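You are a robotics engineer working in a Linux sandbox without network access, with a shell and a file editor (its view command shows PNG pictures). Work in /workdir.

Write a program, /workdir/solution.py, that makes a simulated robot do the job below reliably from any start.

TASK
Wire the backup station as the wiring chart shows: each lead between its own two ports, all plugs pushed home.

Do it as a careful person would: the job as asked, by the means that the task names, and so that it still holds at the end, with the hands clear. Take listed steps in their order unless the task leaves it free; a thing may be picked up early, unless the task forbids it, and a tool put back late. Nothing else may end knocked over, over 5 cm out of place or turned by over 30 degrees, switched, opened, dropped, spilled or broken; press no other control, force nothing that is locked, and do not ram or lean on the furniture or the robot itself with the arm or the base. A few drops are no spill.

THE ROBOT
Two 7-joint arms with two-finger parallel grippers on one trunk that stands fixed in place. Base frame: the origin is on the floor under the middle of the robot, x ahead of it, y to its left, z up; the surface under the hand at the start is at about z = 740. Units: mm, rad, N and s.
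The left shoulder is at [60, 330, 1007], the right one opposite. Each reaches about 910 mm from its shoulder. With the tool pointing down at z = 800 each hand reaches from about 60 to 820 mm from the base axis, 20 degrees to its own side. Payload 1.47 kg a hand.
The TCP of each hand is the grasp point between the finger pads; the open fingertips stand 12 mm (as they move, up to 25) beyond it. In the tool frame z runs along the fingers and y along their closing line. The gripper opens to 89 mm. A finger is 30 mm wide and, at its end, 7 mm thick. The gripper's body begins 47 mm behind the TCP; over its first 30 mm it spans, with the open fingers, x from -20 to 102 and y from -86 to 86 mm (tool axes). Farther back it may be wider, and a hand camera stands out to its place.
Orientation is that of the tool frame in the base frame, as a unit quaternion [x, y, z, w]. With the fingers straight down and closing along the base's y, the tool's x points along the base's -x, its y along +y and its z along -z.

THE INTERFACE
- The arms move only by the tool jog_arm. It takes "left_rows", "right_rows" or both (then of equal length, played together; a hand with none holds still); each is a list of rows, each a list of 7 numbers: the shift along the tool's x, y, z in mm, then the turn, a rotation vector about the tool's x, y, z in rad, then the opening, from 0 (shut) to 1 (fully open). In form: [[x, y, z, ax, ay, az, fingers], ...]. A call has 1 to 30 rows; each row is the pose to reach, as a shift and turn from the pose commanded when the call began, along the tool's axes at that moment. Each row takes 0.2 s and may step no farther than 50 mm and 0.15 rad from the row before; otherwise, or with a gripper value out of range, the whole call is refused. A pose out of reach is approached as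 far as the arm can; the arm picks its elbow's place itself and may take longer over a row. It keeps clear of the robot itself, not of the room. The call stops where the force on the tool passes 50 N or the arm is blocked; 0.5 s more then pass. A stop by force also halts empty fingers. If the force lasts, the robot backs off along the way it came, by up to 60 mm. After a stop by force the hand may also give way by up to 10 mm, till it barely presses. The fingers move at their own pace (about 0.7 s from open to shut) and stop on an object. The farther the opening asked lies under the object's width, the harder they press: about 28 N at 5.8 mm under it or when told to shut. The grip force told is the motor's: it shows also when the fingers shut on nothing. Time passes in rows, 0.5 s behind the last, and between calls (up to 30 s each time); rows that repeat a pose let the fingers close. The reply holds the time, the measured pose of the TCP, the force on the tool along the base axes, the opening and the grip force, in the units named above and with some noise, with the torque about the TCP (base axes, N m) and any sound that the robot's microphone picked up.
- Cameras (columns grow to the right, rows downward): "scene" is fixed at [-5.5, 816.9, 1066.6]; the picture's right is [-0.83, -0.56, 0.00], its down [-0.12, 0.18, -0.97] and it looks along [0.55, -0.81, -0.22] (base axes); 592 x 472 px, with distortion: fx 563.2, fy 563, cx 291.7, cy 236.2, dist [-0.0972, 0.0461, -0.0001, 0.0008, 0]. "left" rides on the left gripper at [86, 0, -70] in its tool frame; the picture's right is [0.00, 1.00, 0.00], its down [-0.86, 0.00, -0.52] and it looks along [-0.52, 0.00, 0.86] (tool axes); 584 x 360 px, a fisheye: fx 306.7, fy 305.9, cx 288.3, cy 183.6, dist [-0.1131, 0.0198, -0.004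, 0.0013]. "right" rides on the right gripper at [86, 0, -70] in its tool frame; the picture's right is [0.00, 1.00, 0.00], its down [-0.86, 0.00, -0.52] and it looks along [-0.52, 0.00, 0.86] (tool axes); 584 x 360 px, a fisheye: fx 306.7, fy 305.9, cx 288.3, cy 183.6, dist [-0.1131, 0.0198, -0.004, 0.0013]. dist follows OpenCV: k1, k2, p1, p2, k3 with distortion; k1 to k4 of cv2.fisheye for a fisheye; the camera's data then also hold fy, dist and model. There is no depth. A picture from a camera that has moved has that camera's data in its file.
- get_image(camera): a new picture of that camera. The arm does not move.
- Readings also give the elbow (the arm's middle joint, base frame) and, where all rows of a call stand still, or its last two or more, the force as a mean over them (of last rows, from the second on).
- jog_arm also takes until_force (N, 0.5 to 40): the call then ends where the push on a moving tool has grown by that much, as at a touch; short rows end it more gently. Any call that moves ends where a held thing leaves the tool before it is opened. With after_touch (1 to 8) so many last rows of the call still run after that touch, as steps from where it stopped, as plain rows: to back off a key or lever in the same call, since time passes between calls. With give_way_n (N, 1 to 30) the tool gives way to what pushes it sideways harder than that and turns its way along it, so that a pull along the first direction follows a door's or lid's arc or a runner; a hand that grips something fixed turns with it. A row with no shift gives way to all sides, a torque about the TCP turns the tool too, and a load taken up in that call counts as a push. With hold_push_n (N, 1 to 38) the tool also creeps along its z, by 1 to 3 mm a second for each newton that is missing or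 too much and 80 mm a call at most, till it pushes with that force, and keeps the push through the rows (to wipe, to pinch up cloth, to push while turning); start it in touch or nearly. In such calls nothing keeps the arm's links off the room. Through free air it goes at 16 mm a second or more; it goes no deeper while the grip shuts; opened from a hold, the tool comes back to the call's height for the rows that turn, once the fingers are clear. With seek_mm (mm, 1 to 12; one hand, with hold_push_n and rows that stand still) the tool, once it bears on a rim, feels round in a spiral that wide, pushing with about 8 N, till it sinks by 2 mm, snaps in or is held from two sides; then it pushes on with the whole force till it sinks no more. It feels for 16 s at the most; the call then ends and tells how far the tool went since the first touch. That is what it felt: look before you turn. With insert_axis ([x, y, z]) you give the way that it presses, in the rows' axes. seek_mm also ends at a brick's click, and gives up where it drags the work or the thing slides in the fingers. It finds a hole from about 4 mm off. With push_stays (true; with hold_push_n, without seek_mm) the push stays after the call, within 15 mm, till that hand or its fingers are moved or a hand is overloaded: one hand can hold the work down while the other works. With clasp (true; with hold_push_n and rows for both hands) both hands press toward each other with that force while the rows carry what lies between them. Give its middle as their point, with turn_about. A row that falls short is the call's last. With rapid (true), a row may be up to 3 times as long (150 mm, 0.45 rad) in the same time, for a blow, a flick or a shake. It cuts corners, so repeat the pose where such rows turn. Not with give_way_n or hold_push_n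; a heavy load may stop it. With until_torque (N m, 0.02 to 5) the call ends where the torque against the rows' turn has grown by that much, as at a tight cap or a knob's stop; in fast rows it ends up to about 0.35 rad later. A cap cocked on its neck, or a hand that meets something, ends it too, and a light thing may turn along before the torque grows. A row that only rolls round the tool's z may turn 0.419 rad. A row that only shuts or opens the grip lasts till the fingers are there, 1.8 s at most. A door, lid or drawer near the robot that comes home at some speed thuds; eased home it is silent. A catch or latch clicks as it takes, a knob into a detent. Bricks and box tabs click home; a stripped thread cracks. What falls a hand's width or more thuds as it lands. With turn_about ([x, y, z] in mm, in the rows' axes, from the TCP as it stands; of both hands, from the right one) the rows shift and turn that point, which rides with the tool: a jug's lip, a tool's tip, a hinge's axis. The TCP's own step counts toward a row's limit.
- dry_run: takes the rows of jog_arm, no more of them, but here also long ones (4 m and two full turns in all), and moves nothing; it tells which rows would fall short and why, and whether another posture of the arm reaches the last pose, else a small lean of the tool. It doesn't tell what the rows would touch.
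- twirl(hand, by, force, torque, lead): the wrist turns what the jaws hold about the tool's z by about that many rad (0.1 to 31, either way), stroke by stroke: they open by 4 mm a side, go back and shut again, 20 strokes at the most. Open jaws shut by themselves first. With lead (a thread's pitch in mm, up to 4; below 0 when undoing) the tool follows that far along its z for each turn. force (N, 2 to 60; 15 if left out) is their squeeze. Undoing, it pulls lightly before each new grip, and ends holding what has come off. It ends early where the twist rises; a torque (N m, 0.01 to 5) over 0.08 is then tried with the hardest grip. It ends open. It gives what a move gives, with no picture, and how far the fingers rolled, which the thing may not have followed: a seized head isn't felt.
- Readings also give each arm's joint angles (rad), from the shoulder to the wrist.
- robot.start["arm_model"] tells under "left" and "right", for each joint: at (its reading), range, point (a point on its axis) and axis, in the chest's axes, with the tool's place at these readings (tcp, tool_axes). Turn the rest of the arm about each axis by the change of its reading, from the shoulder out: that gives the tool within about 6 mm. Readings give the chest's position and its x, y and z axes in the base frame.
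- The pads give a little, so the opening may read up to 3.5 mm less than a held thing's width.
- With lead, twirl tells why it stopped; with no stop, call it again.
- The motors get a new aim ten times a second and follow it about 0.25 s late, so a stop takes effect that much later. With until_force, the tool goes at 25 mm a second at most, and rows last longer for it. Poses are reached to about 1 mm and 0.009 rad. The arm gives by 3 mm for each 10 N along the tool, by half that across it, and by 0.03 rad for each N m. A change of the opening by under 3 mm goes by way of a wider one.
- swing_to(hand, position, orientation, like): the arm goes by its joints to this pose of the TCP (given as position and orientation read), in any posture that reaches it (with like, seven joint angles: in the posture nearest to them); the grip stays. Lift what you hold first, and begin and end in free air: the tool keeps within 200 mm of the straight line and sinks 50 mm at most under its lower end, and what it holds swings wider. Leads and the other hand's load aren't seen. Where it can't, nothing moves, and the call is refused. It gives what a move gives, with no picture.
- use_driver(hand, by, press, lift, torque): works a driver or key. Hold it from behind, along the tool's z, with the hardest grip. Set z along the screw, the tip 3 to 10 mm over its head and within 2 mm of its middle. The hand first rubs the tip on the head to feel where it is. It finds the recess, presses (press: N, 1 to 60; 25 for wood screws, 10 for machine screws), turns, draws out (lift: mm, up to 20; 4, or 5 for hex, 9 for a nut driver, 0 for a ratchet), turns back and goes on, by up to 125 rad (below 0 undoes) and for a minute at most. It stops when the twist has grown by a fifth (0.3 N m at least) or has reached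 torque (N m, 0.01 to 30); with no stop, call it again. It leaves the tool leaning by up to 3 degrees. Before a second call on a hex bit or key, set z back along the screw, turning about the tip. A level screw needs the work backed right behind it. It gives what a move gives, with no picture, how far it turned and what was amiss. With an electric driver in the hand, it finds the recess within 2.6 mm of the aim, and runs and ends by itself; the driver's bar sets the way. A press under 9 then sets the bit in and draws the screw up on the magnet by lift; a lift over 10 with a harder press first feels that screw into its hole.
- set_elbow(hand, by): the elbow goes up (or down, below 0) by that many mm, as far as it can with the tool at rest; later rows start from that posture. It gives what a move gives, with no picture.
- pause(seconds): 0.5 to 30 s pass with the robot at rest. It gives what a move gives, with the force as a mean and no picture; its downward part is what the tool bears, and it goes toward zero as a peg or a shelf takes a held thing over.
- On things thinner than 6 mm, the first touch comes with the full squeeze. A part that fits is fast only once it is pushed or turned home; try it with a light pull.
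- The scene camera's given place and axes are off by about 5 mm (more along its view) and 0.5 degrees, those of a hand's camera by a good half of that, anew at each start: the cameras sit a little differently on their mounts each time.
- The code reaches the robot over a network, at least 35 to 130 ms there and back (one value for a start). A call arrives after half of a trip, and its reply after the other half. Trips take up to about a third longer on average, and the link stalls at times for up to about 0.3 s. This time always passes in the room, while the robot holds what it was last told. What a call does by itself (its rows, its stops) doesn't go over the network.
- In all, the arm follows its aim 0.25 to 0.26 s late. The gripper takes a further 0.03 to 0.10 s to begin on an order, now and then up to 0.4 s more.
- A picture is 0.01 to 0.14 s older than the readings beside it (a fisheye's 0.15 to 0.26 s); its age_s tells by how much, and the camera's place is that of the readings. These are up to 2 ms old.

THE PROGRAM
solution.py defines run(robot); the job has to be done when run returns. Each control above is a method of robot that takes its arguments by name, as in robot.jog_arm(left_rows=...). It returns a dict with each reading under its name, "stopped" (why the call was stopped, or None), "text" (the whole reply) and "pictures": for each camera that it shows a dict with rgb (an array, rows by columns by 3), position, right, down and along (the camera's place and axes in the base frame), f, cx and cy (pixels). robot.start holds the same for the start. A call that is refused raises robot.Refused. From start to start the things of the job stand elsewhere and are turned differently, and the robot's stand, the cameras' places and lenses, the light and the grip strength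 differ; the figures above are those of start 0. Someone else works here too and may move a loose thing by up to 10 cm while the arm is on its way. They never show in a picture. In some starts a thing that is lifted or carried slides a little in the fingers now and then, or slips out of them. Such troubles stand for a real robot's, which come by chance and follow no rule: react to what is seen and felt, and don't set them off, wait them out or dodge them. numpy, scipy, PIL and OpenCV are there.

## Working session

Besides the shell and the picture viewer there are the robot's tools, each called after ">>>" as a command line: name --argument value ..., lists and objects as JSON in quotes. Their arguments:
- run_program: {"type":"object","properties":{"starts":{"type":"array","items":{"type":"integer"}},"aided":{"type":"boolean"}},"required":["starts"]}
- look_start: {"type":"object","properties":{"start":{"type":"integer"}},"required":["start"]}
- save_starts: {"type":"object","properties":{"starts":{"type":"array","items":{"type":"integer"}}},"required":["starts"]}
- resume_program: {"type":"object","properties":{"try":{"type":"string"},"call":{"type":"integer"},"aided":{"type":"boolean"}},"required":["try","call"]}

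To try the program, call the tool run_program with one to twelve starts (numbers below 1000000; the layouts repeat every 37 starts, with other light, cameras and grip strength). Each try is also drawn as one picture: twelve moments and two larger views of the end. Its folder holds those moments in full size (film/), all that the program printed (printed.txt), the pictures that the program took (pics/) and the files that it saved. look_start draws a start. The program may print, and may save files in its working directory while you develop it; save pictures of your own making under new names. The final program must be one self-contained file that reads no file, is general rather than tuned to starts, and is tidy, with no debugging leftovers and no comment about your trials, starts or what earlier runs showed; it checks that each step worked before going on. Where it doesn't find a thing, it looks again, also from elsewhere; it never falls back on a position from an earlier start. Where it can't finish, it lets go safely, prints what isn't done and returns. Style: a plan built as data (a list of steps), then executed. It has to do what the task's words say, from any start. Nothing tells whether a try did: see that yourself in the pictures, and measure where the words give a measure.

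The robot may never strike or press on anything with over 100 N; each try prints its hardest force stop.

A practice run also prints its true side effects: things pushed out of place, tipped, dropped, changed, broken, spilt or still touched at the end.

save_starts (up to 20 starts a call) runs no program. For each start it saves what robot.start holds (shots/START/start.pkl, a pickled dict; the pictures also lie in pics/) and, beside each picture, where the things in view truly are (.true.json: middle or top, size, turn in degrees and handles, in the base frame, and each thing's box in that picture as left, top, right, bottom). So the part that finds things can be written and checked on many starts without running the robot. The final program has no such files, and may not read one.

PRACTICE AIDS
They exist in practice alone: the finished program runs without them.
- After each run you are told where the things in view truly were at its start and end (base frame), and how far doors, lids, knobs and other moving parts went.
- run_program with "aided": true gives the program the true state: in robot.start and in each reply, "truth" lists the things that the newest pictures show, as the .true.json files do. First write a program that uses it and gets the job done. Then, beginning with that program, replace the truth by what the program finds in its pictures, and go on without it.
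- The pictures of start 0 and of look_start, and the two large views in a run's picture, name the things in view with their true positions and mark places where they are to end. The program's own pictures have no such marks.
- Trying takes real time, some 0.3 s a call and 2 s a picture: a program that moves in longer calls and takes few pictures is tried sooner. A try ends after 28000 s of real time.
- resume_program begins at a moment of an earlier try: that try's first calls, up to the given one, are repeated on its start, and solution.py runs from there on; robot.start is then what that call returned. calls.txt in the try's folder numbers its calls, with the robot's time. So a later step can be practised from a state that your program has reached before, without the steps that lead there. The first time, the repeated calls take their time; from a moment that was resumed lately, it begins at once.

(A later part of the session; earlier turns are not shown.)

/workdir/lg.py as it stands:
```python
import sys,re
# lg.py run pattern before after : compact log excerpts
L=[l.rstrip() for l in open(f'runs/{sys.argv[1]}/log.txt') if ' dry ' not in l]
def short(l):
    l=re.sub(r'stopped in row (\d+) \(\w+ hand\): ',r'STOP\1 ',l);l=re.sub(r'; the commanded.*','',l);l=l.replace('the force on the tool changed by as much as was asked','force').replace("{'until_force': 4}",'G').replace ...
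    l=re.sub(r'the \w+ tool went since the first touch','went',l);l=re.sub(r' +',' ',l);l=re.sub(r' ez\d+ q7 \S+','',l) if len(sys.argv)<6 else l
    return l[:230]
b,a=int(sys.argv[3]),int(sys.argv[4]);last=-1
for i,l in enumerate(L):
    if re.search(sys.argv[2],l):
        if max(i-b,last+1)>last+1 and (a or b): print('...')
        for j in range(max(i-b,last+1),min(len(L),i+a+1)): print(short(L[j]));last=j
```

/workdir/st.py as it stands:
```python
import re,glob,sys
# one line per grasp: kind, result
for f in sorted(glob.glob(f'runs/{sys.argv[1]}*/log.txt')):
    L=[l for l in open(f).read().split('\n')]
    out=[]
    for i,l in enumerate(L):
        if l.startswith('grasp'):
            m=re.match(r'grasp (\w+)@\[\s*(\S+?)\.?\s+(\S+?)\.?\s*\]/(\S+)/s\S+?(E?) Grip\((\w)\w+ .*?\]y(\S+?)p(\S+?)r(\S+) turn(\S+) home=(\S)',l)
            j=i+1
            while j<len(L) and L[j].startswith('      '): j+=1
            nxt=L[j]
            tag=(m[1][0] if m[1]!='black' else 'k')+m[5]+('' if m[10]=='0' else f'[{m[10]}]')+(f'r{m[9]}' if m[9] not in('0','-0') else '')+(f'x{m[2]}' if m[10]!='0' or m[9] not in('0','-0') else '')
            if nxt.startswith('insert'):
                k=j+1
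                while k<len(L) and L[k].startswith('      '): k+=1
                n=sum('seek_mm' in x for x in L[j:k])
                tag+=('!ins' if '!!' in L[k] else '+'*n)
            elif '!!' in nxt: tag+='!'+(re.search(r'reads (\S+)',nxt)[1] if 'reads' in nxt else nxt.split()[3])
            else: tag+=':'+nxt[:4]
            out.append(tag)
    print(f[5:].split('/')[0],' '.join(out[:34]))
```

>>> run_program --starts '[21,24,13,7,5,11,23,25,30,31,35,1]' --aided true

```text
start 21: the program ran to its end; ended at 701 s after 349 calls; force stops 0; side effects: none; picture: runs/013_start21/film.png
truly, at the start (base frame, mm): blue lead middle [604.0, 301.0, 742.0]; blue plug middle [651.0, 438.0, 745.0], turned -38.0 degrees; blue plug middle [694.0, 404.0, 745.0], turned -38.0 degrees; yellow lead middle [518.0, 122.0, 742.0]; yellow plug middle [470.0, 251.0, 745.0], turned 18.0 degrees; yellow plug middle [522.0, 267.0, 745.0], turned 18.0 degrees; white lead middle [582.0, -64.0, 742.0]; white plug middle [594.0, 77.0, 745.0], turned -16.0 degrees; white plug middle [646.0, 62.0, 745.0], turned -16.0 degrees; red lead middle [589.0, -367.0, 742.0]; red plug middle [568.0, -227.0, 746.0], turned -3.0 degrees; red plug middle [622.0, -229.0, 746.0], turned -3.0 degrees; black lead middle [574.0, -170.0, 743.0]; black plug middle [599.0, -59.0, 746.0], turned 10.0 degrees; black plug middle [652.0, -49.0, 746.0], turned 10.0 degrees
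truly, at the end (base frame, mm): blue lead middle [564.0, 178.0, 760.0]; blue plug middle [682.0, 325.0, 777.0], turned -90.0 degrees; blue plug middle [682.0, 41.0, 777.0], turned -90.0 degrees; yellow lead middle [547.0, 167.0, 755.0]; yellow plug middle [682.0, 205.0, 776.0], turned -90.0 degrees; yellow plug middle [682.0, 103.0, 777.0], turned -90.0 degrees; white lead middle [549.0, -108.0, 758.0]; white plug middle [682.0, -21.0, 777.0], turned -90.0 degrees; white plug middle [683.0, -190.0, 776.0], turned -90.0 degrees; red lead middle [563.0, -224.0, 759.0]; red plug middle [683.0, -83.0, 777.0], turned -90.0 degrees; red plug middle [683.0, -364.0, 777.0], turned -90.0 degrees; black lead middle [554.0, -329.0, 755.0]; black plug middle [682.0, -260.0, 777.0], turned -88.0 degrees; black plug middle [683.0, -426.0, 776.0], turned -90.0 degrees
connect: a finger came down on something beside the white plug
connect: a finger came down on something beside the white plug
connect: a finger came down on something beside the white plug
10 of 10 plugs are home.

start 24: the program ran to its end; ended at 764 s after 356 calls; force stops 0; side effects: none; picture: runs/013_start24/film.png
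truly, at the start (base frame, mm): blue lead middle [735.0, 416.0, 777.0]; blue plug middle [705.0, 362.0, 746.0], turned 10.0 degrees; blue plug middle [758.0, 370.0, 745.0], turned 11.0 degrees; yellow lead middle [517.0, -36.0, 742.0]; yellow plug middle [475.0, 82.0, 745.0], turned 25.0 degrees; yellow plug middle [524.0, 105.0, 745.0], turned 25.0 degrees; white lead middle [630.0, -230.0, 742.0]; white plug middle [616.0, -90.0, 745.0], turned -5.0 degrees; white plug middle [670.0, -94.0, 745.0], turned -6.0 degrees; red lead middle [609.0, -393.0, 743.0]; red plug middle [619.0, -251.0, 747.0], turned -14.0 degrees; red plug middle [671.0, -265.0, 746.0], turned -15.0 degrees; black lead middle [513.0, -289.0, 742.0]; black plug middle [467.0, -155.0, 746.0], turned 8.0 degrees; black plug middle [520.0, -147.0, 746.0], turned 8.0 degrees
truly, at the end (base frame, mm): blue lead middle [664.0, 105.0, 845.0]; blue plug middle [682.0, 275.0, 777.0], turned -90.0 degrees; blue plug middle [682.0, -9.0, 776.0], turned -91.0 degrees; yellow lead middle [552.0, 126.0, 757.0]; yellow plug middle [682.0, 155.0, 777.0], turned -90.0 degrees; yellow plug middle [682.0, 53.0, 777.0], turned -90.0 degrees; white lead middle [550.0, -157.0, 758.0]; white plug middle [682.0, -71.0, 777.0], turned -90.0 degrees; white plug middle [682.0, -239.0, 777.0], turned -90.0 degrees; red lead middle [563.0, -281.0, 756.0]; red plug middle [682.0, -134.0, 776.0], turned -87.0 degrees; red plug middle [682.0, -414.0, 777.0], turned -90.0 degrees; black lead middle [549.0, -395.0, 757.0]; black plug middle [683.0, -310.0, 776.0], turned -90.0 degrees; black plug middle [683.0, -476.0, 777.0], turned -90.0 degrees
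10 of 10 plugs are home.

start 13: the program ran to its end; ended at 955 s after 445 calls; force stops 0; side effects: none; picture: runs/013_start13/film.png
truly, at the start (base frame, mm): blue lead middle [595.0, 187.0, 743.0]; blue plug middle [520.0, 304.0, 745.0], turned 28.0 degrees; blue plug middle [568.0, 329.0, 745.0], turned 28.0 degrees; yellow lead middle [575.0, 32.0, 742.0]; yellow plug middle [550.0, 172.0, 745.0], turned -1.0 degrees; yellow plug middle [604.0, 171.0, 745.0], turned -1.0 degrees; white lead middle [596.0, -190.0, 742.0]; white plug middle [619.0, -67.0, 745.0], turned -8.0 degrees; white plug middle [673.0, -74.0, 745.0], turned -8.0 degrees; red lead middle [645.0, -425.0, 742.0]; red plug middle [602.0, -294.0, 746.0], turned 15.0 degrees; red plug middle [655.0, -280.0, 746.0], turned 15.0 degrees; black lead middle [508.0, -267.0, 742.0]; black plug middle [490.0, -126.0, 746.0], turned -4.0 degrees; black plug middle [544.0, -129.0, 746.0], turned -4.0 degrees
truly, at the end (base frame, mm): blue lead middle [571.0, 140.0, 760.0]; blue plug middle [682.0, 275.0, 776.0], turned -90.0 degrees; blue plug middle [682.0, -8.0, 777.0], turned -91.0 degrees; yellow lead middle [551.0, 83.0, 753.0]; yellow plug middle [682.0, 155.0, 776.0], turned -89.0 degrees; yellow plug middle [682.0, 53.0, 776.0], turned -89.0 degrees; white lead middle [559.0, -138.0, 759.0]; white plug middle [683.0, -71.0, 776.0], turned -90.0 degrees; white plug middle [682.0, -240.0, 776.0], turned -90.0 degrees; red lead middle [564.0, -273.0, 756.0]; red plug middle [683.0, -133.0, 776.0], turned -88.0 degrees; red plug middle [683.0, -414.0, 776.0], turned -90.0 degrees; black lead middle [572.0, -427.0, 748.0]; black plug middle [644.0, -482.0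, 747.0], turned -25.0 degrees; black plug middle [682.0, -486.0, 746.0], turned 37.0 degrees
connect: the right hand fell short: stopped in row 3 (right hand): the held thing left the tool; the commanded pose is now the measured one
connect: a finger came down on something beside the black plug
connect: the black plug did not go into power station 12 V
connect: the black plug did not go into monitor DC IN
power station 12 V is open again
connect: the grip on the black plug reads 2.3 mm
connect: no grip reaches the black plug
connect: no grip reaches the black plug
connect: the yellow plug did not go into desk drive DATA
connect: no grip reaches the black plug
connect: no grip reaches the black plug
connect: no grip reaches the black plug
connect: no grip reaches the black plug
connect: no grip reaches the black plug
connect: no grip reaches the black plug
connect: no grip reaches the black plug
connect: no grip reaches the black plug
connect: no grip reaches the black plug
connect: no grip reaches the black plug
connect: no grip reaches the black plug
connect: no grip reaches the black plug
connect: no grip reaches the black plug
connect: no grip reaches the black plug
connect: no grip reaches the black plug
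connect: no grip reaches the black plug
Not done: the black lead is not in monitor DC IN.
Not done: the black lead is not in power station 12 V.
8 of 10 plugs are home.

start 7: the program ran to its end; ended at 1058 s after 558 calls; force stops 2, the hardest at 55 N; side effects: none; picture: runs/013_start7/film.png
truly, at the start (base frame, mm): blue lead middle [666.0, 174.0, 753.0]; blue plug middle [587.0, 278.0, 745.0], turned 22.0 degrees; blue plug middle [637.0, 298.0, 745.0], turned 22.0 degrees; yellow lead middle [542.0, 36.0, 742.0]; yellow plug middle [542.0, 169.0, 745.0], turned 2.0 degrees; yellow plug middle [596.0, 171.0, 745.0], turned 2.0 degrees; white lead middle [580.0, -48.0, 742.0]; white plug middle [609.0, 91.0, 745.0], turned -23.0 degrees; white plug middle [659.0, 70.0, 745.0], turned -23.0 degrees; red lead middle [567.0, -358.0, 742.0]; red plug middle [515.0, -225.0, 746.0], turned 11.0 degrees; red plug middle [568.0, -216.0, 746.0], turned 10.0 degrees; black lead middle [502.0, -292.0, 743.0]; black plug middle [471.0, -151.0, 746.0], turned -4.0 degrees; black plug middle [524.0, -155.0, 746.0], turned -4.0 degrees
truly, at the end (base frame, mm): blue lead middle [627.0, 168.0, 754.0]; blue plug middle [682.0, 325.0, 776.0], turned -88.0 degrees; blue plug middle [682.0, 40.0, 775.0], turned -88.0 degrees; yellow lead middle [564.0, 243.0, 755.0]; yellow plug middle [682.0, 205.0, 776.0], turned -90.0 degrees; yellow plug middle [622.0, 114.0, 748.0], turned -145.0 degrees; white lead middle [565.0, -112.0, 759.0]; white plug middle [682.0, -189.0, 777.0], turned -91.0 degrees; white plug middle [682.0, -21.0, 777.0], turned -90.0 degrees; red lead middle [564.0, -224.0, 756.0]; red plug middle [683.0, -83.0, 776.0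], turned -90.0 degrees; red plug middle [683.0, -364.0, 777.0], turned -90.0 degrees; black lead middle [551.0, -355.0, 755.0]; black plug middle [683.0, -260.0, 776.0], turned -90.0 degrees; black plug middle [683.0, -426.0, 776.0], turned -90.0 degrees
connect: the grip on the white plug reads 0.0 mm
connect: the grip on the blue plug reads 3.0 mm
desk drive DATA is open again
connect: the left hand fell short: out of reach
while laying a plug down: the left hand fell short: stopped in row 4 (left hand): the held thing left the tool; the commanded pose is now the measured one
connect: the left hand fell short: stopped in row 2 (left hand): the force on the tool passed its limit at 55 N (the readings are from after the stop); the commanded pose is now the measured one
while laying a plug down: the plug is caught
hub USB 1 is open again
connect: the grip on the yellow plug reads 33.6 mm
connect: the fingers can not slide along the yellow plug
connect: the fingers can not slide along the yellow plug
connect: the fingers can not slide along the yellow plug
connect: the fingers can not slide along the yellow plug
connect: the fingers can not slide along the yellow plug
connect: the fingers can not slide along the yellow plug
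connect: the grip on the yellow plug reads 2.5 mm
Not done: the yellow lead is not in hub USB 1.
9 of 10 plugs are home.

start 5: the program ran to its end; ended at 577 s after 287 calls; force stops 0; side effects: none; picture: runs/013_start5/film.png
truly, at the start (base frame, mm): blue lead middle [555.0, 398.0, 742.0]; blue plug middle [540.0, 539.0, 745.0], turned -5.0 degrees; blue plug middle [594.0, 534.0, 745.0], turned -5.0 degrees; yellow lead middle [396.0, 265.0, 742.0]; yellow plug middle [382.0, 406.0, 745.0], turned -6.0 degrees; yellow plug middle [436.0, 400.0, 745.0], turned -6.0 degrees; white lead middle [457.0, 56.0, 742.0]; white plug middle [487.0, 195.0, 745.0], turned -23.0 degrees; white plug middle [536.0, 173.0, 745.0], turned -23.0 degrees; red lead middle [459.0, -265.0, 742.0]; red plug middle [460.0, -123.0, 746.0], turned -11.0 degrees; red plug middle [513.0, -133.0, 746.0], turned -11.0 degrees; black lead middle [391.0, -102.0, 743.0]; black plug middle [391.0, 39.0, 746.0], turned -10.0 degrees; black plug middle [443.0, 31.0, 747.0], turned -15.0 degrees
truly, at the end (base frame, mm): blue lead middle [483.0, 288.0, 766.0]; blue plug middle [582.0, 425.0, 776.0], turned -90.0 degrees; blue plug middle [582.0, 141.0, 777.0], turned -90.0 degrees; yellow lead middle [451.0, 229.0, 754.0]; yellow plug middle [582.0, 304.0, 776.0], turned -88.0 degrees; yellow plug middle [582.0, 203.0, 776.0], turned -90.0 degrees; white lead middle [449.0, -7.0, 759.0]; white plug middle [582.0, 79.0, 777.0], turned -90.0 degrees; white plug middle [582.0, -90.0, 777.0], turned -90.0 degrees; red lead middle [464.0, -124.0, 757.0]; red plug middle [583.0, 17.0, 777.0], turned -90.0 degrees; red plug middle [583.0, -264.0, 777.0], turned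 -90.0 degrees; black lead middle [449.0, -246.0, 757.0]; black plug middle [583.0, -160.0, 777.0], turned -90.0 degrees; black plug middle [582.0, -326.0, 777.0], turned -90.0 degrees
10 of 10 plugs are home.

start 11: the program ran to its end; ended at 648 s after 317 calls; force stops 0; side effects: none; picture: runs/013_start11/film.png
truly, at the start (base frame, mm): blue lead middle [514.0, 368.0, 742.0]; blue plug middle [520.0, 476.0, 745.0], turned 26.0 degrees; blue plug middle [569.0, 499.0, 745.0], turned 26.0 degrees; yellow lead middle [432.0, 107.0, 743.0]; yellow plug middle [333.0, 208.0, 745.0], turned 33.0 degrees; yellow plug middle [377.0, 238.0, 745.0], turned 34.0 degrees; white lead middle [501.0, -38.0, 742.0]; white plug middle [452.0, 95.0, 745.0], turned 12.0 degrees; white plug middle [506.0, 103.0, 745.0], turned 9.0 degrees; red lead middle [394.0, -297.0, 743.0]; red plug middle [348.0, -163.0, 746.0], turned 8.0 degrees; red plug middle [385.0, -158.0, 747.0], turned 19.0 degrees; black lead middle [392.0, -149.0, 743.0]; black plug middle [399.0, -9.0, 746.0], turned -13.0 degrees; black plug middle [452.0, -17.0, 746.0], turned -13.0 degrees
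truly, at the end (base frame, mm): blue lead middle [424.0, 252.0, 760.0]; blue plug middle [532.0, 375.0, 777.0], turned -90.0 degrees; blue plug middle [532.0, 91.0, 777.0], turned -90.0 degrees; yellow lead middle [442.0, 127.0, 763.0]; yellow plug middle [532.0, 255.0, 776.0], turned -89.0 degrees; yellow plug middle [532.0, 153.0, 776.0], turned -90.0 degrees; white lead middle [471.0, -59.0, 760.0]; white plug middle [532.0, 29.0, 776.0], turned -91.0 degrees; white plug middle [532.0, -140.0, 777.0], turned -90.0 degrees; red lead middle [435.0, -185.0, 761.0]; red plug middle [533.0, -34.0, 776.0], turned -87.0 degrees; red plug middle [533.0, -314.0, 776.0], turned -90.0 degrees; black lead middle [456.0, -253.0, 766.0]; black plug middle [533.0, -210.0, 776.0], turned -90.0 degrees; black plug middle [532.0, -375.0, 776.0], turned -94.0 degrees
connect: the right hand fell short: out of reach
connect: the right hand fell short: out of reach
connect: the right hand fell short: out of reach
connect: the right hand fell short: out of reach
10 of 10 plugs are home.

start 23: the program ran to its end; ended at 706 s after 350 calls; force stops 0; side effects: none; picture: runs/013_start23/film.png
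truly, at the start (base frame, mm): blue lead middle [606.0, 417.0, 742.0]; blue plug middle [611.0, 539.0, 745.0], turned 13.0 degrees; blue plug middle [663.0, 551.0, 745.0], turned 13.0 degrees; yellow lead middle [390.0, 111.0, 740.0]; yellow plug middle [446.0, 241.0, 745.0], turned -35.0 degrees; yellow plug middle [490.0, 210.0, 745.0], turned -35.0 degrees; white lead middle [526.0, -25.0, 742.0]; white plug middle [523.0, 119.0, 745.0], turned -18.0 degrees; white plug middle [574.0, 103.0, 745.0], turned -18.0 degrees; red lead middle [548.0, -302.0, 742.0]; red plug middle [552.0, -160.0, 746.0], turned -13.0 degrees; red plug middle [605.0, -171.0, 746.0], turned -13.0 degrees; black lead middle [437.0, -97.0, 742.0]; black plug middle [440.0, 45.0, 746.0], turned -12.0 degrees; black plug middle [493.0, 33.0, 746.0], turned -12.0 degrees
truly, at the end (base frame, mm): blue lead middle [544.0, 285.0, 762.0]; blue plug middle [632.0, 142.0, 776.0], turned -92.0 degrees; blue plug middle [632.0, 425.0, 777.0], turned -90.0 degrees; yellow lead middle [496.0, 247.0, 756.0]; yellow plug middle [632.0, 305.0, 776.0], turned -90.0 degrees; yellow plug middle [632.0, 203.0, 776.0], turned -90.0 degrees; white lead middle [500.0, -18.0, 758.0]; white plug middle [632.0, 79.0, 777.0], turned -90.0 degrees; white plug middle [632.0, -90.0, 777.0], turned -90.0 degrees; red lead middle [514.0, -124.0, 757.0]; red plug middle [633.0, 17.0, 777.0], turned -89.0 degrees; red plug middle [633.0, -264.0, 777.0], turned -90.0 degrees; black lead middle [499.0, -245.0, 757.0]; black plug middle [633.0, -160.0, 777.0], turned -89.0 degrees; black plug middle [633.0, -326.0, 777.0], turned -90.0 degrees
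10 of 10 plugs are home.

start 25: the program ran to its end; ended at 506 s after 251 calls; force stops 0; side effects: none; picture: runs/013_start25/film.png
truly, at the start (base frame, mm): blue lead middle [597.0, 347.0, 742.0]; blue plug middle [661.0, 468.0, 745.0], turned -32.0 degrees; blue plug middle [706.0, 440.0, 745.0], turned -32.0 degrees; yellow lead middle [470.0, 181.0, 742.0]; yellow plug middle [441.0, 320.0, 745.0], turned 1.0 degrees; yellow plug middle [495.0, 320.0, 745.0], turned 1.0 degrees; white lead middle [523.0, -64.0, 742.0]; white plug middle [545.0, 76.0, 745.0], turned -20.0 degrees; white plug middle [596.0, 57.0, 745.0], turned -20.0 degrees; red lead middle [522.0, -405.0, 742.0]; red plug middle [530.0, -263.0, 746.0], turned -14.0 degrees; red plug middle [582.0, -277.0, 746.0], turned -14.0 degrees; black lead middle [387.0, -191.0, 740.0]; black plug middle [419.0, -53.0, 746.0], turned -24.0 degrees; black plug middle [468.0, -75.0, 746.0], turned -24.0 degrees
truly, at the end (base frame, mm): blue lead middle [520.0, 182.0, 762.0]; blue plug middle [632.0, 41.0, 777.0], turned -90.0 degrees; blue plug middle [632.0, 325.0, 777.0], turned 90.0 degrees; yellow lead middle [496.0, 150.0, 756.0]; yellow plug middle [632.0, 205.0, 777.0], turned -90.0 degrees; yellow plug middle [632.0, 103.0, 776.0], turned -90.0 degrees; white lead middle [499.0, -108.0, 757.0]; white plug middle [632.0, -21.0, 776.0], turned -90.0 degrees; white plug middle [633.0, -190.0, 776.0], turned -90.0 degrees; red lead middle [514.0, -223.0, 757.0]; red plug middle [632.0, -83.0, 777.0], turned -90.0 degrees; red plug middle [633.0, -364.0, 777.0], turned -90.0 degrees; black lead middle [499.0, -345.0, 756.0]; black plug middle [633.0, -260.0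, 776.0], turned -90.0 degrees; black plug middle [633.0, -426.0, 776.0], turned -90.0 degrees
10 of 10 plugs are home.

start 30: the program ran to its end; ended at 555 s after 271 calls; force stops 0; side effects: none; picture: runs/013_start30/film.png
truly, at the start (base frame, mm): blue lead middle [520.0, 307.0, 742.0]; blue plug middle [530.0, 449.0, 745.0], turned -15.0 degrees; blue plug middle [582.0, 434.0, 745.0], turned -15.0 degrees; yellow lead middle [453.0, 173.0, 742.0]; yellow plug middle [373.0, 290.0, 745.0], turned 23.0 degrees; yellow plug middle [422.0, 311.0, 745.0], turned 23.0 degrees; white lead middle [560.0, -75.0, 742.0]; white plug middle [502.0, 43.0, 745.0], turned 31.0 degrees; white plug middle [549.0, 71.0, 745.0], turned 31.0 degrees; red lead middle [424.0, -346.0, 742.0]; red plug middle [402.0, -206.0, 746.0], turned -2.0 degrees; red plug middle [456.0, -208.0, 746.0], turned -2.0 degrees; black lead middle [361.0, -200.0, 742.0]; black plug middle [363.0, -58.0, 746.0], turned -12.0 degrees; black plug middle [416.0, -69.0, 746.0], turned -12.0 degrees
truly, at the end (base frame, mm): blue lead middle [464.0, 181.0, 760.0]; blue plug middle [582.0, 325.0, 777.0], turned -90.0 degrees; blue plug middle [582.0, 41.0, 777.0], turned -90.0 degrees; yellow lead middle [446.0, 150.0, 754.0]; yellow plug middle [582.0, 205.0, 776.0], turned -88.0 degrees; yellow plug middle [582.0, 103.0, 776.0], turned -90.0 degrees; white lead middle [537.0, -135.0, 759.0]; white plug middle [582.0, -21.0, 777.0], turned -90.0 degrees; white plug middle [582.0, -190.0, 775.0], turned -90.0 degrees; red lead middle [474.0, -235.0, 758.0]; red plug middle [583.0, -83.0, 777.0], turned -90.0 degrees; red plug middle [583.0, -364.0, 776.0],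 turned -90.0 degrees; black lead middle [450.0, -349.0, 754.0]; black plug middle [583.0, -260.0, 776.0], turned -90.0 degrees; black plug middle [583.0, -426.0, 776.0], turned -90.0 degrees
10 of 10 plugs are home.

start 31: the program ran to its end; ended at 589 s after 297 calls; force stops 0; side effects: none; picture: runs/013_start31/film.png
truly, at the start (base frame, mm): blue lead middle [609.0, 372.0, 742.0]; blue plug middle [633.0, 477.0, 745.0], turned 15.0 degrees; blue plug middle [685.0, 492.0, 745.0], turned 15.0 degrees; yellow lead middle [392.0, 194.0, 741.0]; yellow plug middle [420.0, 333.0, 745.0], turned -23.0 degrees; yellow plug middle [470.0, 312.0, 745.0], turned -23.0 degrees; white lead middle [512.0, 0.0, 742.0]; white plug middle [545.0, 138.0, 745.0], turned -24.0 degrees; white plug middle [594.0, 116.0, 745.0], turned -24.0 degrees; red lead middle [580.0, -340.0, 742.0]; red plug middle [537.0, -209.0, 746.0], turned 16.0 degrees; red plug middle [589.0, -195.0, 746.0], turned 16.0 degrees; black lead middle [444.0, -172.0, 743.0]; black plug middle [430.0, -31.0, 746.0], turned -5.0 degrees; black plug middle [484.0, -35.0, 747.0], turned -5.0 degrees
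truly, at the end (base frame, mm): blue lead middle [526.0, 254.0, 761.0]; blue plug middle [632.0, 375.0, 777.0], turned -90.0 degrees; blue plug middle [632.0, 91.0, 777.0], turned -90.0 degrees; yellow lead middle [496.0, 201.0, 756.0]; yellow plug middle [632.0, 255.0, 777.0], turned -90.0 degrees; yellow plug middle [632.0, 153.0, 776.0], turned -90.0 degrees; white lead middle [514.0, -59.0, 759.0]; white plug middle [632.0, -140.0, 777.0], turned -91.0 degrees; white plug middle [632.0, 29.0, 777.0], turned -90.0 degrees; red lead middle [513.0, -175.0, 756.0]; red plug middle [632.0, -34.0, 776.0], turned -87.0 degrees; red plug middle [633.0, -314.0, 776.0], turned -90.0 degrees; black lead middle [499.0, -295.0, 757.0]; black plug middle [633.0, -210.0, 776.0], turned -90.0 degrees; black plug middle [632.0, -376.0, 777.0], turned -90.0 degrees
10 of 10 plugs are home.

start 35: the program ran to its end; ended at 603 s after 291 calls; force stops 0; side effects: none; picture: runs/013_start35/film.png
truly, at the start (base frame, mm): blue lead middle [543.0, 391.0, 742.0]; blue plug middle [548.0, 532.0, 745.0], turned -13.0 degrees; blue plug middle [601.0, 520.0, 745.0], turned -13.0 degrees; yellow lead middle [447.0, 186.0, 742.0]; yellow plug middle [407.0, 322.0, 745.0], turned 5.0 degrees; yellow plug middle [461.0, 327.0, 745.0], turned 5.0 degrees; white lead middle [571.0, -57.0, 742.0]; white plug middle [571.0, 85.0, 745.0], turned -11.0 degrees; white plug middle [624.0, 74.0, 745.0], turned -11.0 degrees; red lead middle [483.0, -246.0, 742.0]; red plug middle [516.0, -108.0, 746.0], turned -25.0 degrees; red plug middle [565.0, -131.0, 746.0], turned -25.0 degrees; black lead middle [427.0, -153.0, 742.0]; black plug middle [413.0, -11.0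, 746.0], turned -5.0 degrees; black plug middle [467.0, -16.0, 746.0], turned -5.0 degrees
truly, at the end (base frame, mm): blue lead middle [514.0, 282.0, 760.0]; blue plug middle [632.0, 425.0, 777.0], turned -90.0 degrees; blue plug middle [632.0, 141.0, 777.0], turned -90.0 degrees; yellow lead middle [496.0, 249.0, 755.0]; yellow plug middle [632.0, 305.0, 776.0], turned -90.0 degrees; yellow plug middle [632.0, 203.0, 776.0], turned -90.0 degrees; white lead middle [499.0, -5.0, 758.0]; white plug middle [632.0, 79.0, 777.0], turned -90.0 degrees; white plug middle [631.0, -89.0, 776.0], turned -92.0 degrees; red lead middle [514.0, -127.0, 756.0]; red plug middle [632.0, 17.0, 777.0], turned -88.0 degrees; red plug middle [633.0, -264.0, 776.0], turned -90.0 degrees; black lead middle [499.0, -245.0, 757.0]; black plug middle [633.0, -160.0, 777.0], turned -90.0 degrees; black plug middle [633.0, -326.0, 776.0], turned -90.0 degrees
10 of 10 plugs are home.

start 1: the program ran to its end; ended at 566 s after 288 calls; force stops 0; side effects: none; picture: runs/013_start1/film.png
truly, at the start (base frame, mm): blue lead middle [514.0, 258.0, 742.0]; blue plug middle [496.0, 399.0, 745.0], turned -4.0 degrees; blue plug middle [550.0, 395.0, 745.0], turned -4.0 degrees; yellow lead middle [435.0, 138.0, 742.0]; yellow plug middle [371.0, 258.0, 745.0], turned 26.0 degrees; yellow plug middle [419.0, 282.0, 745.0], turned 26.0 degrees; white lead middle [498.0, -48.0, 742.0]; white plug middle [508.0, 78.0, 745.0], turned -3.0 degrees; white plug middle [562.0, 75.0, 745.0], turned -3.0 degrees; red lead middle [535.0, -293.0, 742.0]; red plug middle [465.0, -169.0, 746.0], turned 18.0 degrees; red plug middle [517.0, -152.0, 746.0], turned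 18.0 degrees; black lead middle [410.0, -158.0, 742.0]; black plug middle [371.0, -21.0, 746.0], turned 5.0 degrees; black plug middle [425.0, -16.0, 746.0], turned 5.0 degrees
truly, at the end (base frame, mm): blue lead middle [482.0, 238.0, 765.0]; blue plug middle [582.0, 375.0, 777.0], turned -90.0 degrees; blue plug middle [582.0, 91.0, 776.0], turned -90.0 degrees; yellow lead middle [452.0, 184.0, 754.0]; yellow plug middle [582.0, 255.0, 776.0], turned -88.0 degrees; yellow plug middle [582.0, 153.0, 776.0], turned -89.0 degrees; white lead middle [462.0, -41.0, 758.0]; white plug middle [582.0, 29.0, 777.0], turned -90.0 degrees; white plug middle [582.0, -140.0, 777.0], turned -90.0 degrees; red lead middle [505.0, -204.0, 755.0]; red plug middle [583.0, -33.0, 777.0], turned -89.0 degrees; red plug middle [583.0, -314.0, 777.0], turned -90.0 degrees; black lead middle [462.0, -316.0, 757.0]; black plug middle [583.0, -210.0, 776.0], turned -88.0 degrees; black plug middle [583.0, -376.0, 777.0], turned -90.0 degrees
10 of 10 plugs are home.
```

```bash
cd /workdir; python st.py 013; grep -c "^turn_flat\|^free_shoulder" runs/013*/log.txt; python lg.py 013_start13 '^connect power station 12' 0 62 | head -90
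```

```text
013_start1 k+ k+ r+ r+ w[-90]x-37:draw w+ w+ y+ y+ b[-90]x-48:draw b+ b+
013_start11 k+ k+ r+ w[-90]x-43:draw w+ w+ y+ y+ b[180]x24:draw b+ b+ r+
013_start13 r[-90]x-43:draw r+ w[-90]x-27:draw r+ k!ins k!finger k!ins k++ k!ins k!2.3 w+ w+ y+ y!ins y+ b+ b+
013_start21 k[-90]x-47:draw k+ k+ r[-90]x-74:put_ r+ r+ w!finger w!finger w!finger w+ w+ y+ y+ b[-90]x-5:draw b+ b+
013_start23 r[-90]x-44:draw r+ r+ k+ k+ w+ w+ y+ y++ b[-90]x-35:draw b+ b[-90]x-21:draw b[-90]x-86:put_ b++
013_start24 r[-90]x-29:draw r+ w[-90]x-29:draw r+ k+ k+ w+ w+ y+ y+ b[180]x63:draw b+ bE:turn
013_start25 r+ r+ k+ k+ w+ w+ y+ y+ b+ b+
013_start30 k+ k+ r+ r+ w[-90]x-48:draw w+ w+ y+ y+ b+ b+
013_start31 r[-90]x-59:draw r+ r+ k+ k+ w+ w+ y+ y+ b[180]x39:draw b+ b+
013_start35 r+ w[-90]x-25:draw r+ k+ k+ w+ w+ y+ y+ b[180]x-47:draw b+ b+
013_start5 r+ r+ k+ k+ w+ w+ y+ y++ b[180]x0:draw b+ b+
013_start7 k+ k+ r+ r+ w[-90]x-41!0.0 w+ w[90]x-33:draw w+ y+ y+ b!3.0 b+ b+ yE!left y!left y!33.6 y!fingers y!fingers y!fingers y!fingers y!fingers y!fingers y!2.5 y+
runs/013_start1/log.txt:0
runs/013_start11/log.txt:0
runs/013_start13/log.txt:1
runs/013_start21/log.txt:0
runs/013_start23/log.txt:0
runs/013_start24/log.txt:2
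runs/013_start25/log.txt:0
runs/013_start30/log.txt:0
runs/013_start31/log.txt:1
runs/013_start35/log.txt:0
runs/013_start5/log.txt:0
runs/013_start7/log.txt:0
...
connect power station 12 V
search black
 -> search black@[-155. -29.]/78/s0.73
choose_grip black@[-155. -29.]/78/s0.73 power station 12 V
 -> choose_grip Grip(right [-156.5 -36.3 27.4]y-282p8r0 turn0 home=[ -22.5 -376. 57.4]y-360p8r0)
look_closely black@[-155. -29.]/78/s0.73 Grip(right [-156.5 -36.3 27.4]y-282p8r0 turn0 home=[ -22.5 -376. 57.4]y-360p8r0)
 #102 t212.9 r [-23.7 -31.3 133.9]y-360p4r-1 F[-1. -0. 1.] w21.8
 #103 t215.7 r [-156. -36.4 134.4]y-282p0r0 F[0. 1. 0.] w21.8
 #104 t216.5 r [-156.3 -36.6 124.6]y-282p0r0 F[ 0. -0. 0.] w21.8
 #105 PIC 10 ['look', 'look_closely']
 -> look_closely (view,black@[-154. -29.]/76/s0.79)
choose_grip black@[-154. -29.]/76/s0.79 power station 12 V
 -> choose_grip Grip(right [-155.8 -36.2 27.4]y-284p8r0 turn0 home=[ -22.5 -376. 57.4]y-360p8r0)
grasp black@[-154. -29.]/76/s0.79 Grip(right [-155.8 -36.2 27.4]y-284p8r0 turn0 home=[ -22.5 -376. 57.4]y-360p8r0) 0
 #107 t228.3 r [-155. -36.5 95.4]y-284p8r-0 F[ 1. -0. 0.] w19.3
 #108 t229.3 r [-154.5 -36.3 44.1]y-284p8r-0 F[1. 0. 0.] w19.3
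 #109 t231.8 r [-154.9 -36.1 29.6]y-284p8r-0 F[-0. 0. 2.] w18.9 G STOP9 force
 #110 t232.6 r [-155.7 -36.7 30.1]y-284p8r-0 F[-1. -0. 0.] w18.9
 #111 t233.8 r [-155.8 -36.6 30.6]y-284p8r-0 F[-1. -1. 2.] w12.1
insert power station 12 V Grip(right [-155.8 -36.2 27.4]y-284p8r0 turn0 home=[ -22.5 -376. 57.4]y-360p8r0)
 #112 t235.0 r [-155.2 -36. 49.4]y-284p8r-0 F[ 0. 1. -0.] w0.0 STOP3 the held thing left the tool
 !! insert the right hand fell short: STOP3 the held thing left the tool
 !! connect the right hand fell short: STOP3 the held thing left the tool
recover
 #113 t236.0 r [-156. -35.8 48.5]y-284p8r-0 F[-0. 0. 0.] w0.0
 #114 t237.2 r [-155.9 -35.8 48.5]y-284p8r-0 F[-0. 1. -1.] w22.1
 #115 t238.0 r [-157.6 -41.7 86.6]y-284p8r-0 F[ 0. -0. 1.] w22.1
 #116 t238.8 r [-157.3 -40.9 94.6]y-284p8r-0 F[-1. -1. 0.] w22.1
connect power station 12 V
search black
 #118 t243.6 r [-172.3 -32.9 164.6]y-131p3r-0 F[ 1. 1. -0.] w22.1
 #119 t247.6 r [-183.9 -25.4 224.6]y0p-0r-0 F[-0. -0. 1.] w22.1
 #120 PIC 11 ['look', 'look_over']
 -> search black@[-153. -28.]/76/s0.73
choose_grip black@[-153. -28.]/76/s0.73 power station 12 V
 -> choose_grip Grip(right [-154.8 -35.2 27.4]y-284p8r0 turn0 home=[ -22.5 -376. 57.4]y-360p8r0)
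look_closely black@[-153. -28.]/76/s0.73 Grip(right [-154.8 -35.2 27.4]y-284p8r0 turn0 home=[ -22.5 -376. 57.4]y-360p8r0)
 #122 t261.8 r [-168.2 -31.3 168.1]y-158p0r-0 F[-0. -0. 0.] w22.1
 #123 t265.6 r [-155.2 -35.4 124.1]y-284p-0r0 F[ 0. -1. -1.] w22.1
 #124 PIC 12 ['look', 'look_closely']
 -> look_closely (view,black@[-152. -29.]/76/s0.78)
choose_grip black@[-152. -29.]/76/s0.78 power station 12 V
 -> choose_grip Grip(right [-153.8 -36.2 27.4]y-284p8r0 turn0 home=[ -22.5 -376. 57.4]y-360p8r0)
grasp black@[-152. -29.]/76/s0.78 Grip(right [-153.8 -36.2 27.4]y-284p8r0 turn0 home=[ -22.5 -376. 57.4]y-360p8r0) 60
 #126 t277.4 r [-139.7 22.4 94.1]y-284p8r0 F[-0. 0. -1.] w36.0
 #127 t278.6 r [-139.4 22.5 43.4]y-284p8r0 F[-0. -1. 0.] w36.0
 #128 t280.6 r [-139.3 22.4 35.6]y-284p8r0 F[-1. -1. 1.] w36.0 G STOP7 force
 #129 t281.4 r [-140.1 21.9 36.4]y-284p8r0 F[-1. 0. -0.] w36.0
 !! grasp a finger came down on something beside the black plug
 !! connect a finger came down on something beside the black plug
recover
 #130 t282.4 r [-140.7 21.7 95.4]y-284p8r0 F[ 0. -0. -1.] w36.0
connect power station 12 V
search black
 -> search black@[-152. -29.]/76/s0.78
choose_grip black@[-152. -29.]/76/s0.78 power station 12 V
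 -> choose_grip Grip(right [-153.8 -36.2 27.4]y-284p8r0 turn0 home=[ -22.5 -376. 57.4]y-360p8r0)
look_closely black@[-152. -29.]/76/s0.78 Grip(right [-153.8 -36.2 27.4]y-284p8r0 turn0 home=[ -22.5 -376. 57.4]y-360p8r0)
 #132 t284.9 r [-155.3 -37. 125.1]y-284p0r0 F[-0. -0. 0.] w22.0
 #133 PIC 13 ['look', 'look_closely']
 -> look_closely (view,black@[-152. -30.]/76/s0.77)
choose_grip black@[-152. -30.]/76/s0.77 power station 12 V
 -> choose_grip Grip(right [-154.4 -39.7 28.5]y-284p14r0 turn0 home=[ -25. -376. 58.5]y-360p14r0)
grasp black@[-152. -30.]/76/s0.77 Grip(right [-154.4 -39.7 28.5]y-284p14r0 turn0 home=[ -25. -376. 58.5]y-360p14r0) 0
 #135 t296.8 r [-155.4 -39.6 94.9]y-284p14r-0 F[-1. 0. -1.] w18.8
 #136 t297.8 r [-155. -40.1 45.6]y-284p14r-0 F[-1. 1. 1.] w18.8
 #137 t300.5 r [-154.9 -40.2 30.8]y-284p14r-0 F[-1. 1. 0.] w18.8 G STOP9 force
 #138 t301.3 r [-156.3 -39.8 31.8]y-284p14r-0 F[ 0. -1. 0.] w18.8
 #139 t302.5 r [-156. -40.1 32.1]y-284p14r0 F[ 0. -1. 1.] w12.0
insert power station 12 V Grip(right [-154.4 -39.7 28.5]y-284p14r0 turn0 home=[ -25. -376. 58.5]y-360p14r0)
 #140 t303.9 r [-156.3 -40.6 79.8]y-284p14r0 F[1. 0. 0.] w12.0
 #141 t304.8 r [-156.1 -40.1 95. ]y-284p14r0 F[-0. 0. -0.] w12.0
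 #142 t308.2 r [ -67.4 -376.2 93.9]y-360p14r0 F[-0. 0. -1.] w12.0
 #143 t309.2 r [ -66.6 -375.5 60.5]y-360p14r0 F[ 1. 1. -0.] w12.0
 #144 PIC 14 ['insert', 'connect']
 #145 t310.7 r [ -44.8 -374. 59.4]y-360p14r0 F[ 0. -0. -0.] w12.0
 #146 t311.5 r [ -44.5 -376.7 63.2]y-360p14r0 F[-0. -0. 0.] w12.0
 #147 t315.2 r [ -22.3 -375.6 63.4]y-360p13r0 F[1. 0. 1.] w0.0 {seek5} went: [11.2, 1.0, 1.3] STOP5 the held thing left the tool
 #148 t316.6 r [ -37.8 -375.8 63.8]y-360p13r0 F[ 0. 0. -0.] w0.0
 #149 t317.5 r [ -62.7 -375.5 62.6]y-360p13r0 F[-1. 1. -0.] w0.0
 !! insert the black plug did not go into power station 12 V
 !! connect the black plug did not go into power station 12 V
recover
 #150 t318.5 r [ -62.4 -375.8 62.9]y-360p13r0 F[ 0. -0. 0.] w0.0
 #151 t319.7 r [ -62.4 -375.8 62.9]y-360p13r0 F[-0. -0. -1.] w21.9
 #152 t320.7 r [ -70.8 -375.9 100.6]y-360p13r0 F[ 0. -1. 0.] w21.9
connect power station 12 V
search black
 #154 t323.3 r [-182.6 -28.2 224.1]y-360p0r-0 F[ 0. -1. 0.] w21.9
```

```bash
cd /workdir && python dat.py 013_start13:10,12,13,14,15,16,17,18,19 && python lg.py 013_start13 '^(grasp|insert|  !!|connect|  -> search)' 0 0 | sed -n '8,60p' | cut -c1-170
```

```text
connect hub DC IN
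 -> search red@[-131. -238.]/92/s0.67
grasp red@[-129. -238.]/92/s0.78 Grip(right [-128.7 -245.4 27.4]y-268p8r0 turn0 home=[-22.5 -33. 57.4]y-360p8r0) 0
insert hub DC IN Grip(right [-128.7 -245.4 27.4]y-268p8r0 turn0 home=[-22.5 -33. 57.4]y-360p8r0)
connect power station 12 V
 -> search black@[-155. -29.]/78/s0.73
grasp black@[-154. -29.]/76/s0.79 Grip(right [-155.8 -36.2 27.4]y-284p8r0 turn0 home=[ -22.5 -376. 57.4]y-360p8r0) 0
insert power station 12 V Grip(right [-155.8 -36.2 27.4]y-284p8r0 turn0 home=[ -22.5 -376. 57.4]y-360p8r0)
 !! insert the right hand fell short: STOP3 the held thing left the tool
 !! connect the right hand fell short: STOP3 the held thing left the tool
connect power station 12 V
 -> search black@[-153. -28.]/76/s0.73
grasp black@[-152. -29.]/76/s0.78 Grip(right [-153.8 -36.2 27.4]y-284p8r0 turn0 home=[ -22.5 -376. 57.4]y-360p8r0) 60
 !! grasp a finger came down on something beside the black plug
 !! connect a finger came down on something beside the black plug
connect power station 12 V
 -> search black@[-152. -29.]/76/s0.78
grasp black@[-152. -30.]/76/s0.77 Grip(right [-154.4 -39.7 28.5]y-284p14r0 turn0 home=[ -25. -376. 58.5]y-360p14r0) 0
insert power station 12 V Grip(right [-154.4 -39.7 28.5]y-284p14r0 turn0 home=[ -25. -376. 58.5]y-360p14r0)
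 !! insert the black plug did not go into power station 12 V
 !! connect the black plug did not go into power station 12 V
connect power station 12 V
 -> search black@[-208. -29.]/78/s0.76
grasp black@[-207. -30.]/80/s0.78 Grip(right [-208.3 -37.3 27.4]y-280p8r0 turn0 home=[ -22.5 -381.6 56.7]y-360p8r15) 0
insert power station 12 V Grip(right [-208.3 -37.3 27.4]y-280p8r0 turn0 home=[ -22.5 -381.6 56.7]y-360p8r15)
connect monitor DC IN
 -> search black@[ -29. -373.]/14/s0.54
grasp black@[ -25. -375.]/16/s0.35 Grip(right [ -34.6 -377.8 28.5]y-344p14r0 turn0 home=[ -25. -210. 58.5]y-360p14r0) 0
insert monitor DC IN Grip(right [ -34.6 -377.8 28.5]y-344p14r0 turn0 home=[ -25. -210. 58.5]y-360p14r0)
 !! insert the black plug did not go into monitor DC IN
 !! connect the black plug did not go into monitor DC IN
connect monitor DC IN
 -> search black@[-109. -320.]/-344/s0.80
grasp black@[ -28. -372.]/-10/s0.67 Grip(right [ -40.3 -369.8 29.2]y-10p20r0 turn0 home=[ -27.5 -210. 59.2]y0p20r0) -70
 !! grasp the grip on the black plug reads 2.3 mm
 !! connect the grip on the black plug reads 2.3 mm
connect monitor DC IN
 -> search black@[ -16. -386.]/128/s0.41
 !! choose_grip no grip reaches the black plug
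 !! connect no grip reaches the black plug
connect monitor DC IN
 -> search black@[ -16. -386.]/128/s0.41
 !! choose_grip no grip reaches the black plug
 !! connect no grip reaches the black plug
connect monitor VIDEO
 -> search white@[-81. 21.]/84/s0.76
grasp white@[-81. 23.]/82/s0.76 Grip(right [-82.6 11.6 28.5]y-278p14r0 turn0 home=[ -26.5 -140. 59. ]y-360p14r0) 0
insert monitor VIDEO Grip(right [-82.6 11.6 28.5]y-278p14r0 turn0 home=[ -26.5 -140. 59. ]y-360p14r0)
connect hub VIDEO
 -> search white@[-130. 27.]/90/s0.75
grasp white@[-128. 26.]/88/s0.75 Grip(right [-128.3 17.1 27.4]y-272p8r0 turn0 home=[-24. 29. 57.9]y-360p8r0) -10
insert hub VIDEO Grip(right [-128.3 17.1 27.4]y-272p8r0 turn0 home=[-24. 29. 57.9]y-360p8r0)
connect hub USB 1
```

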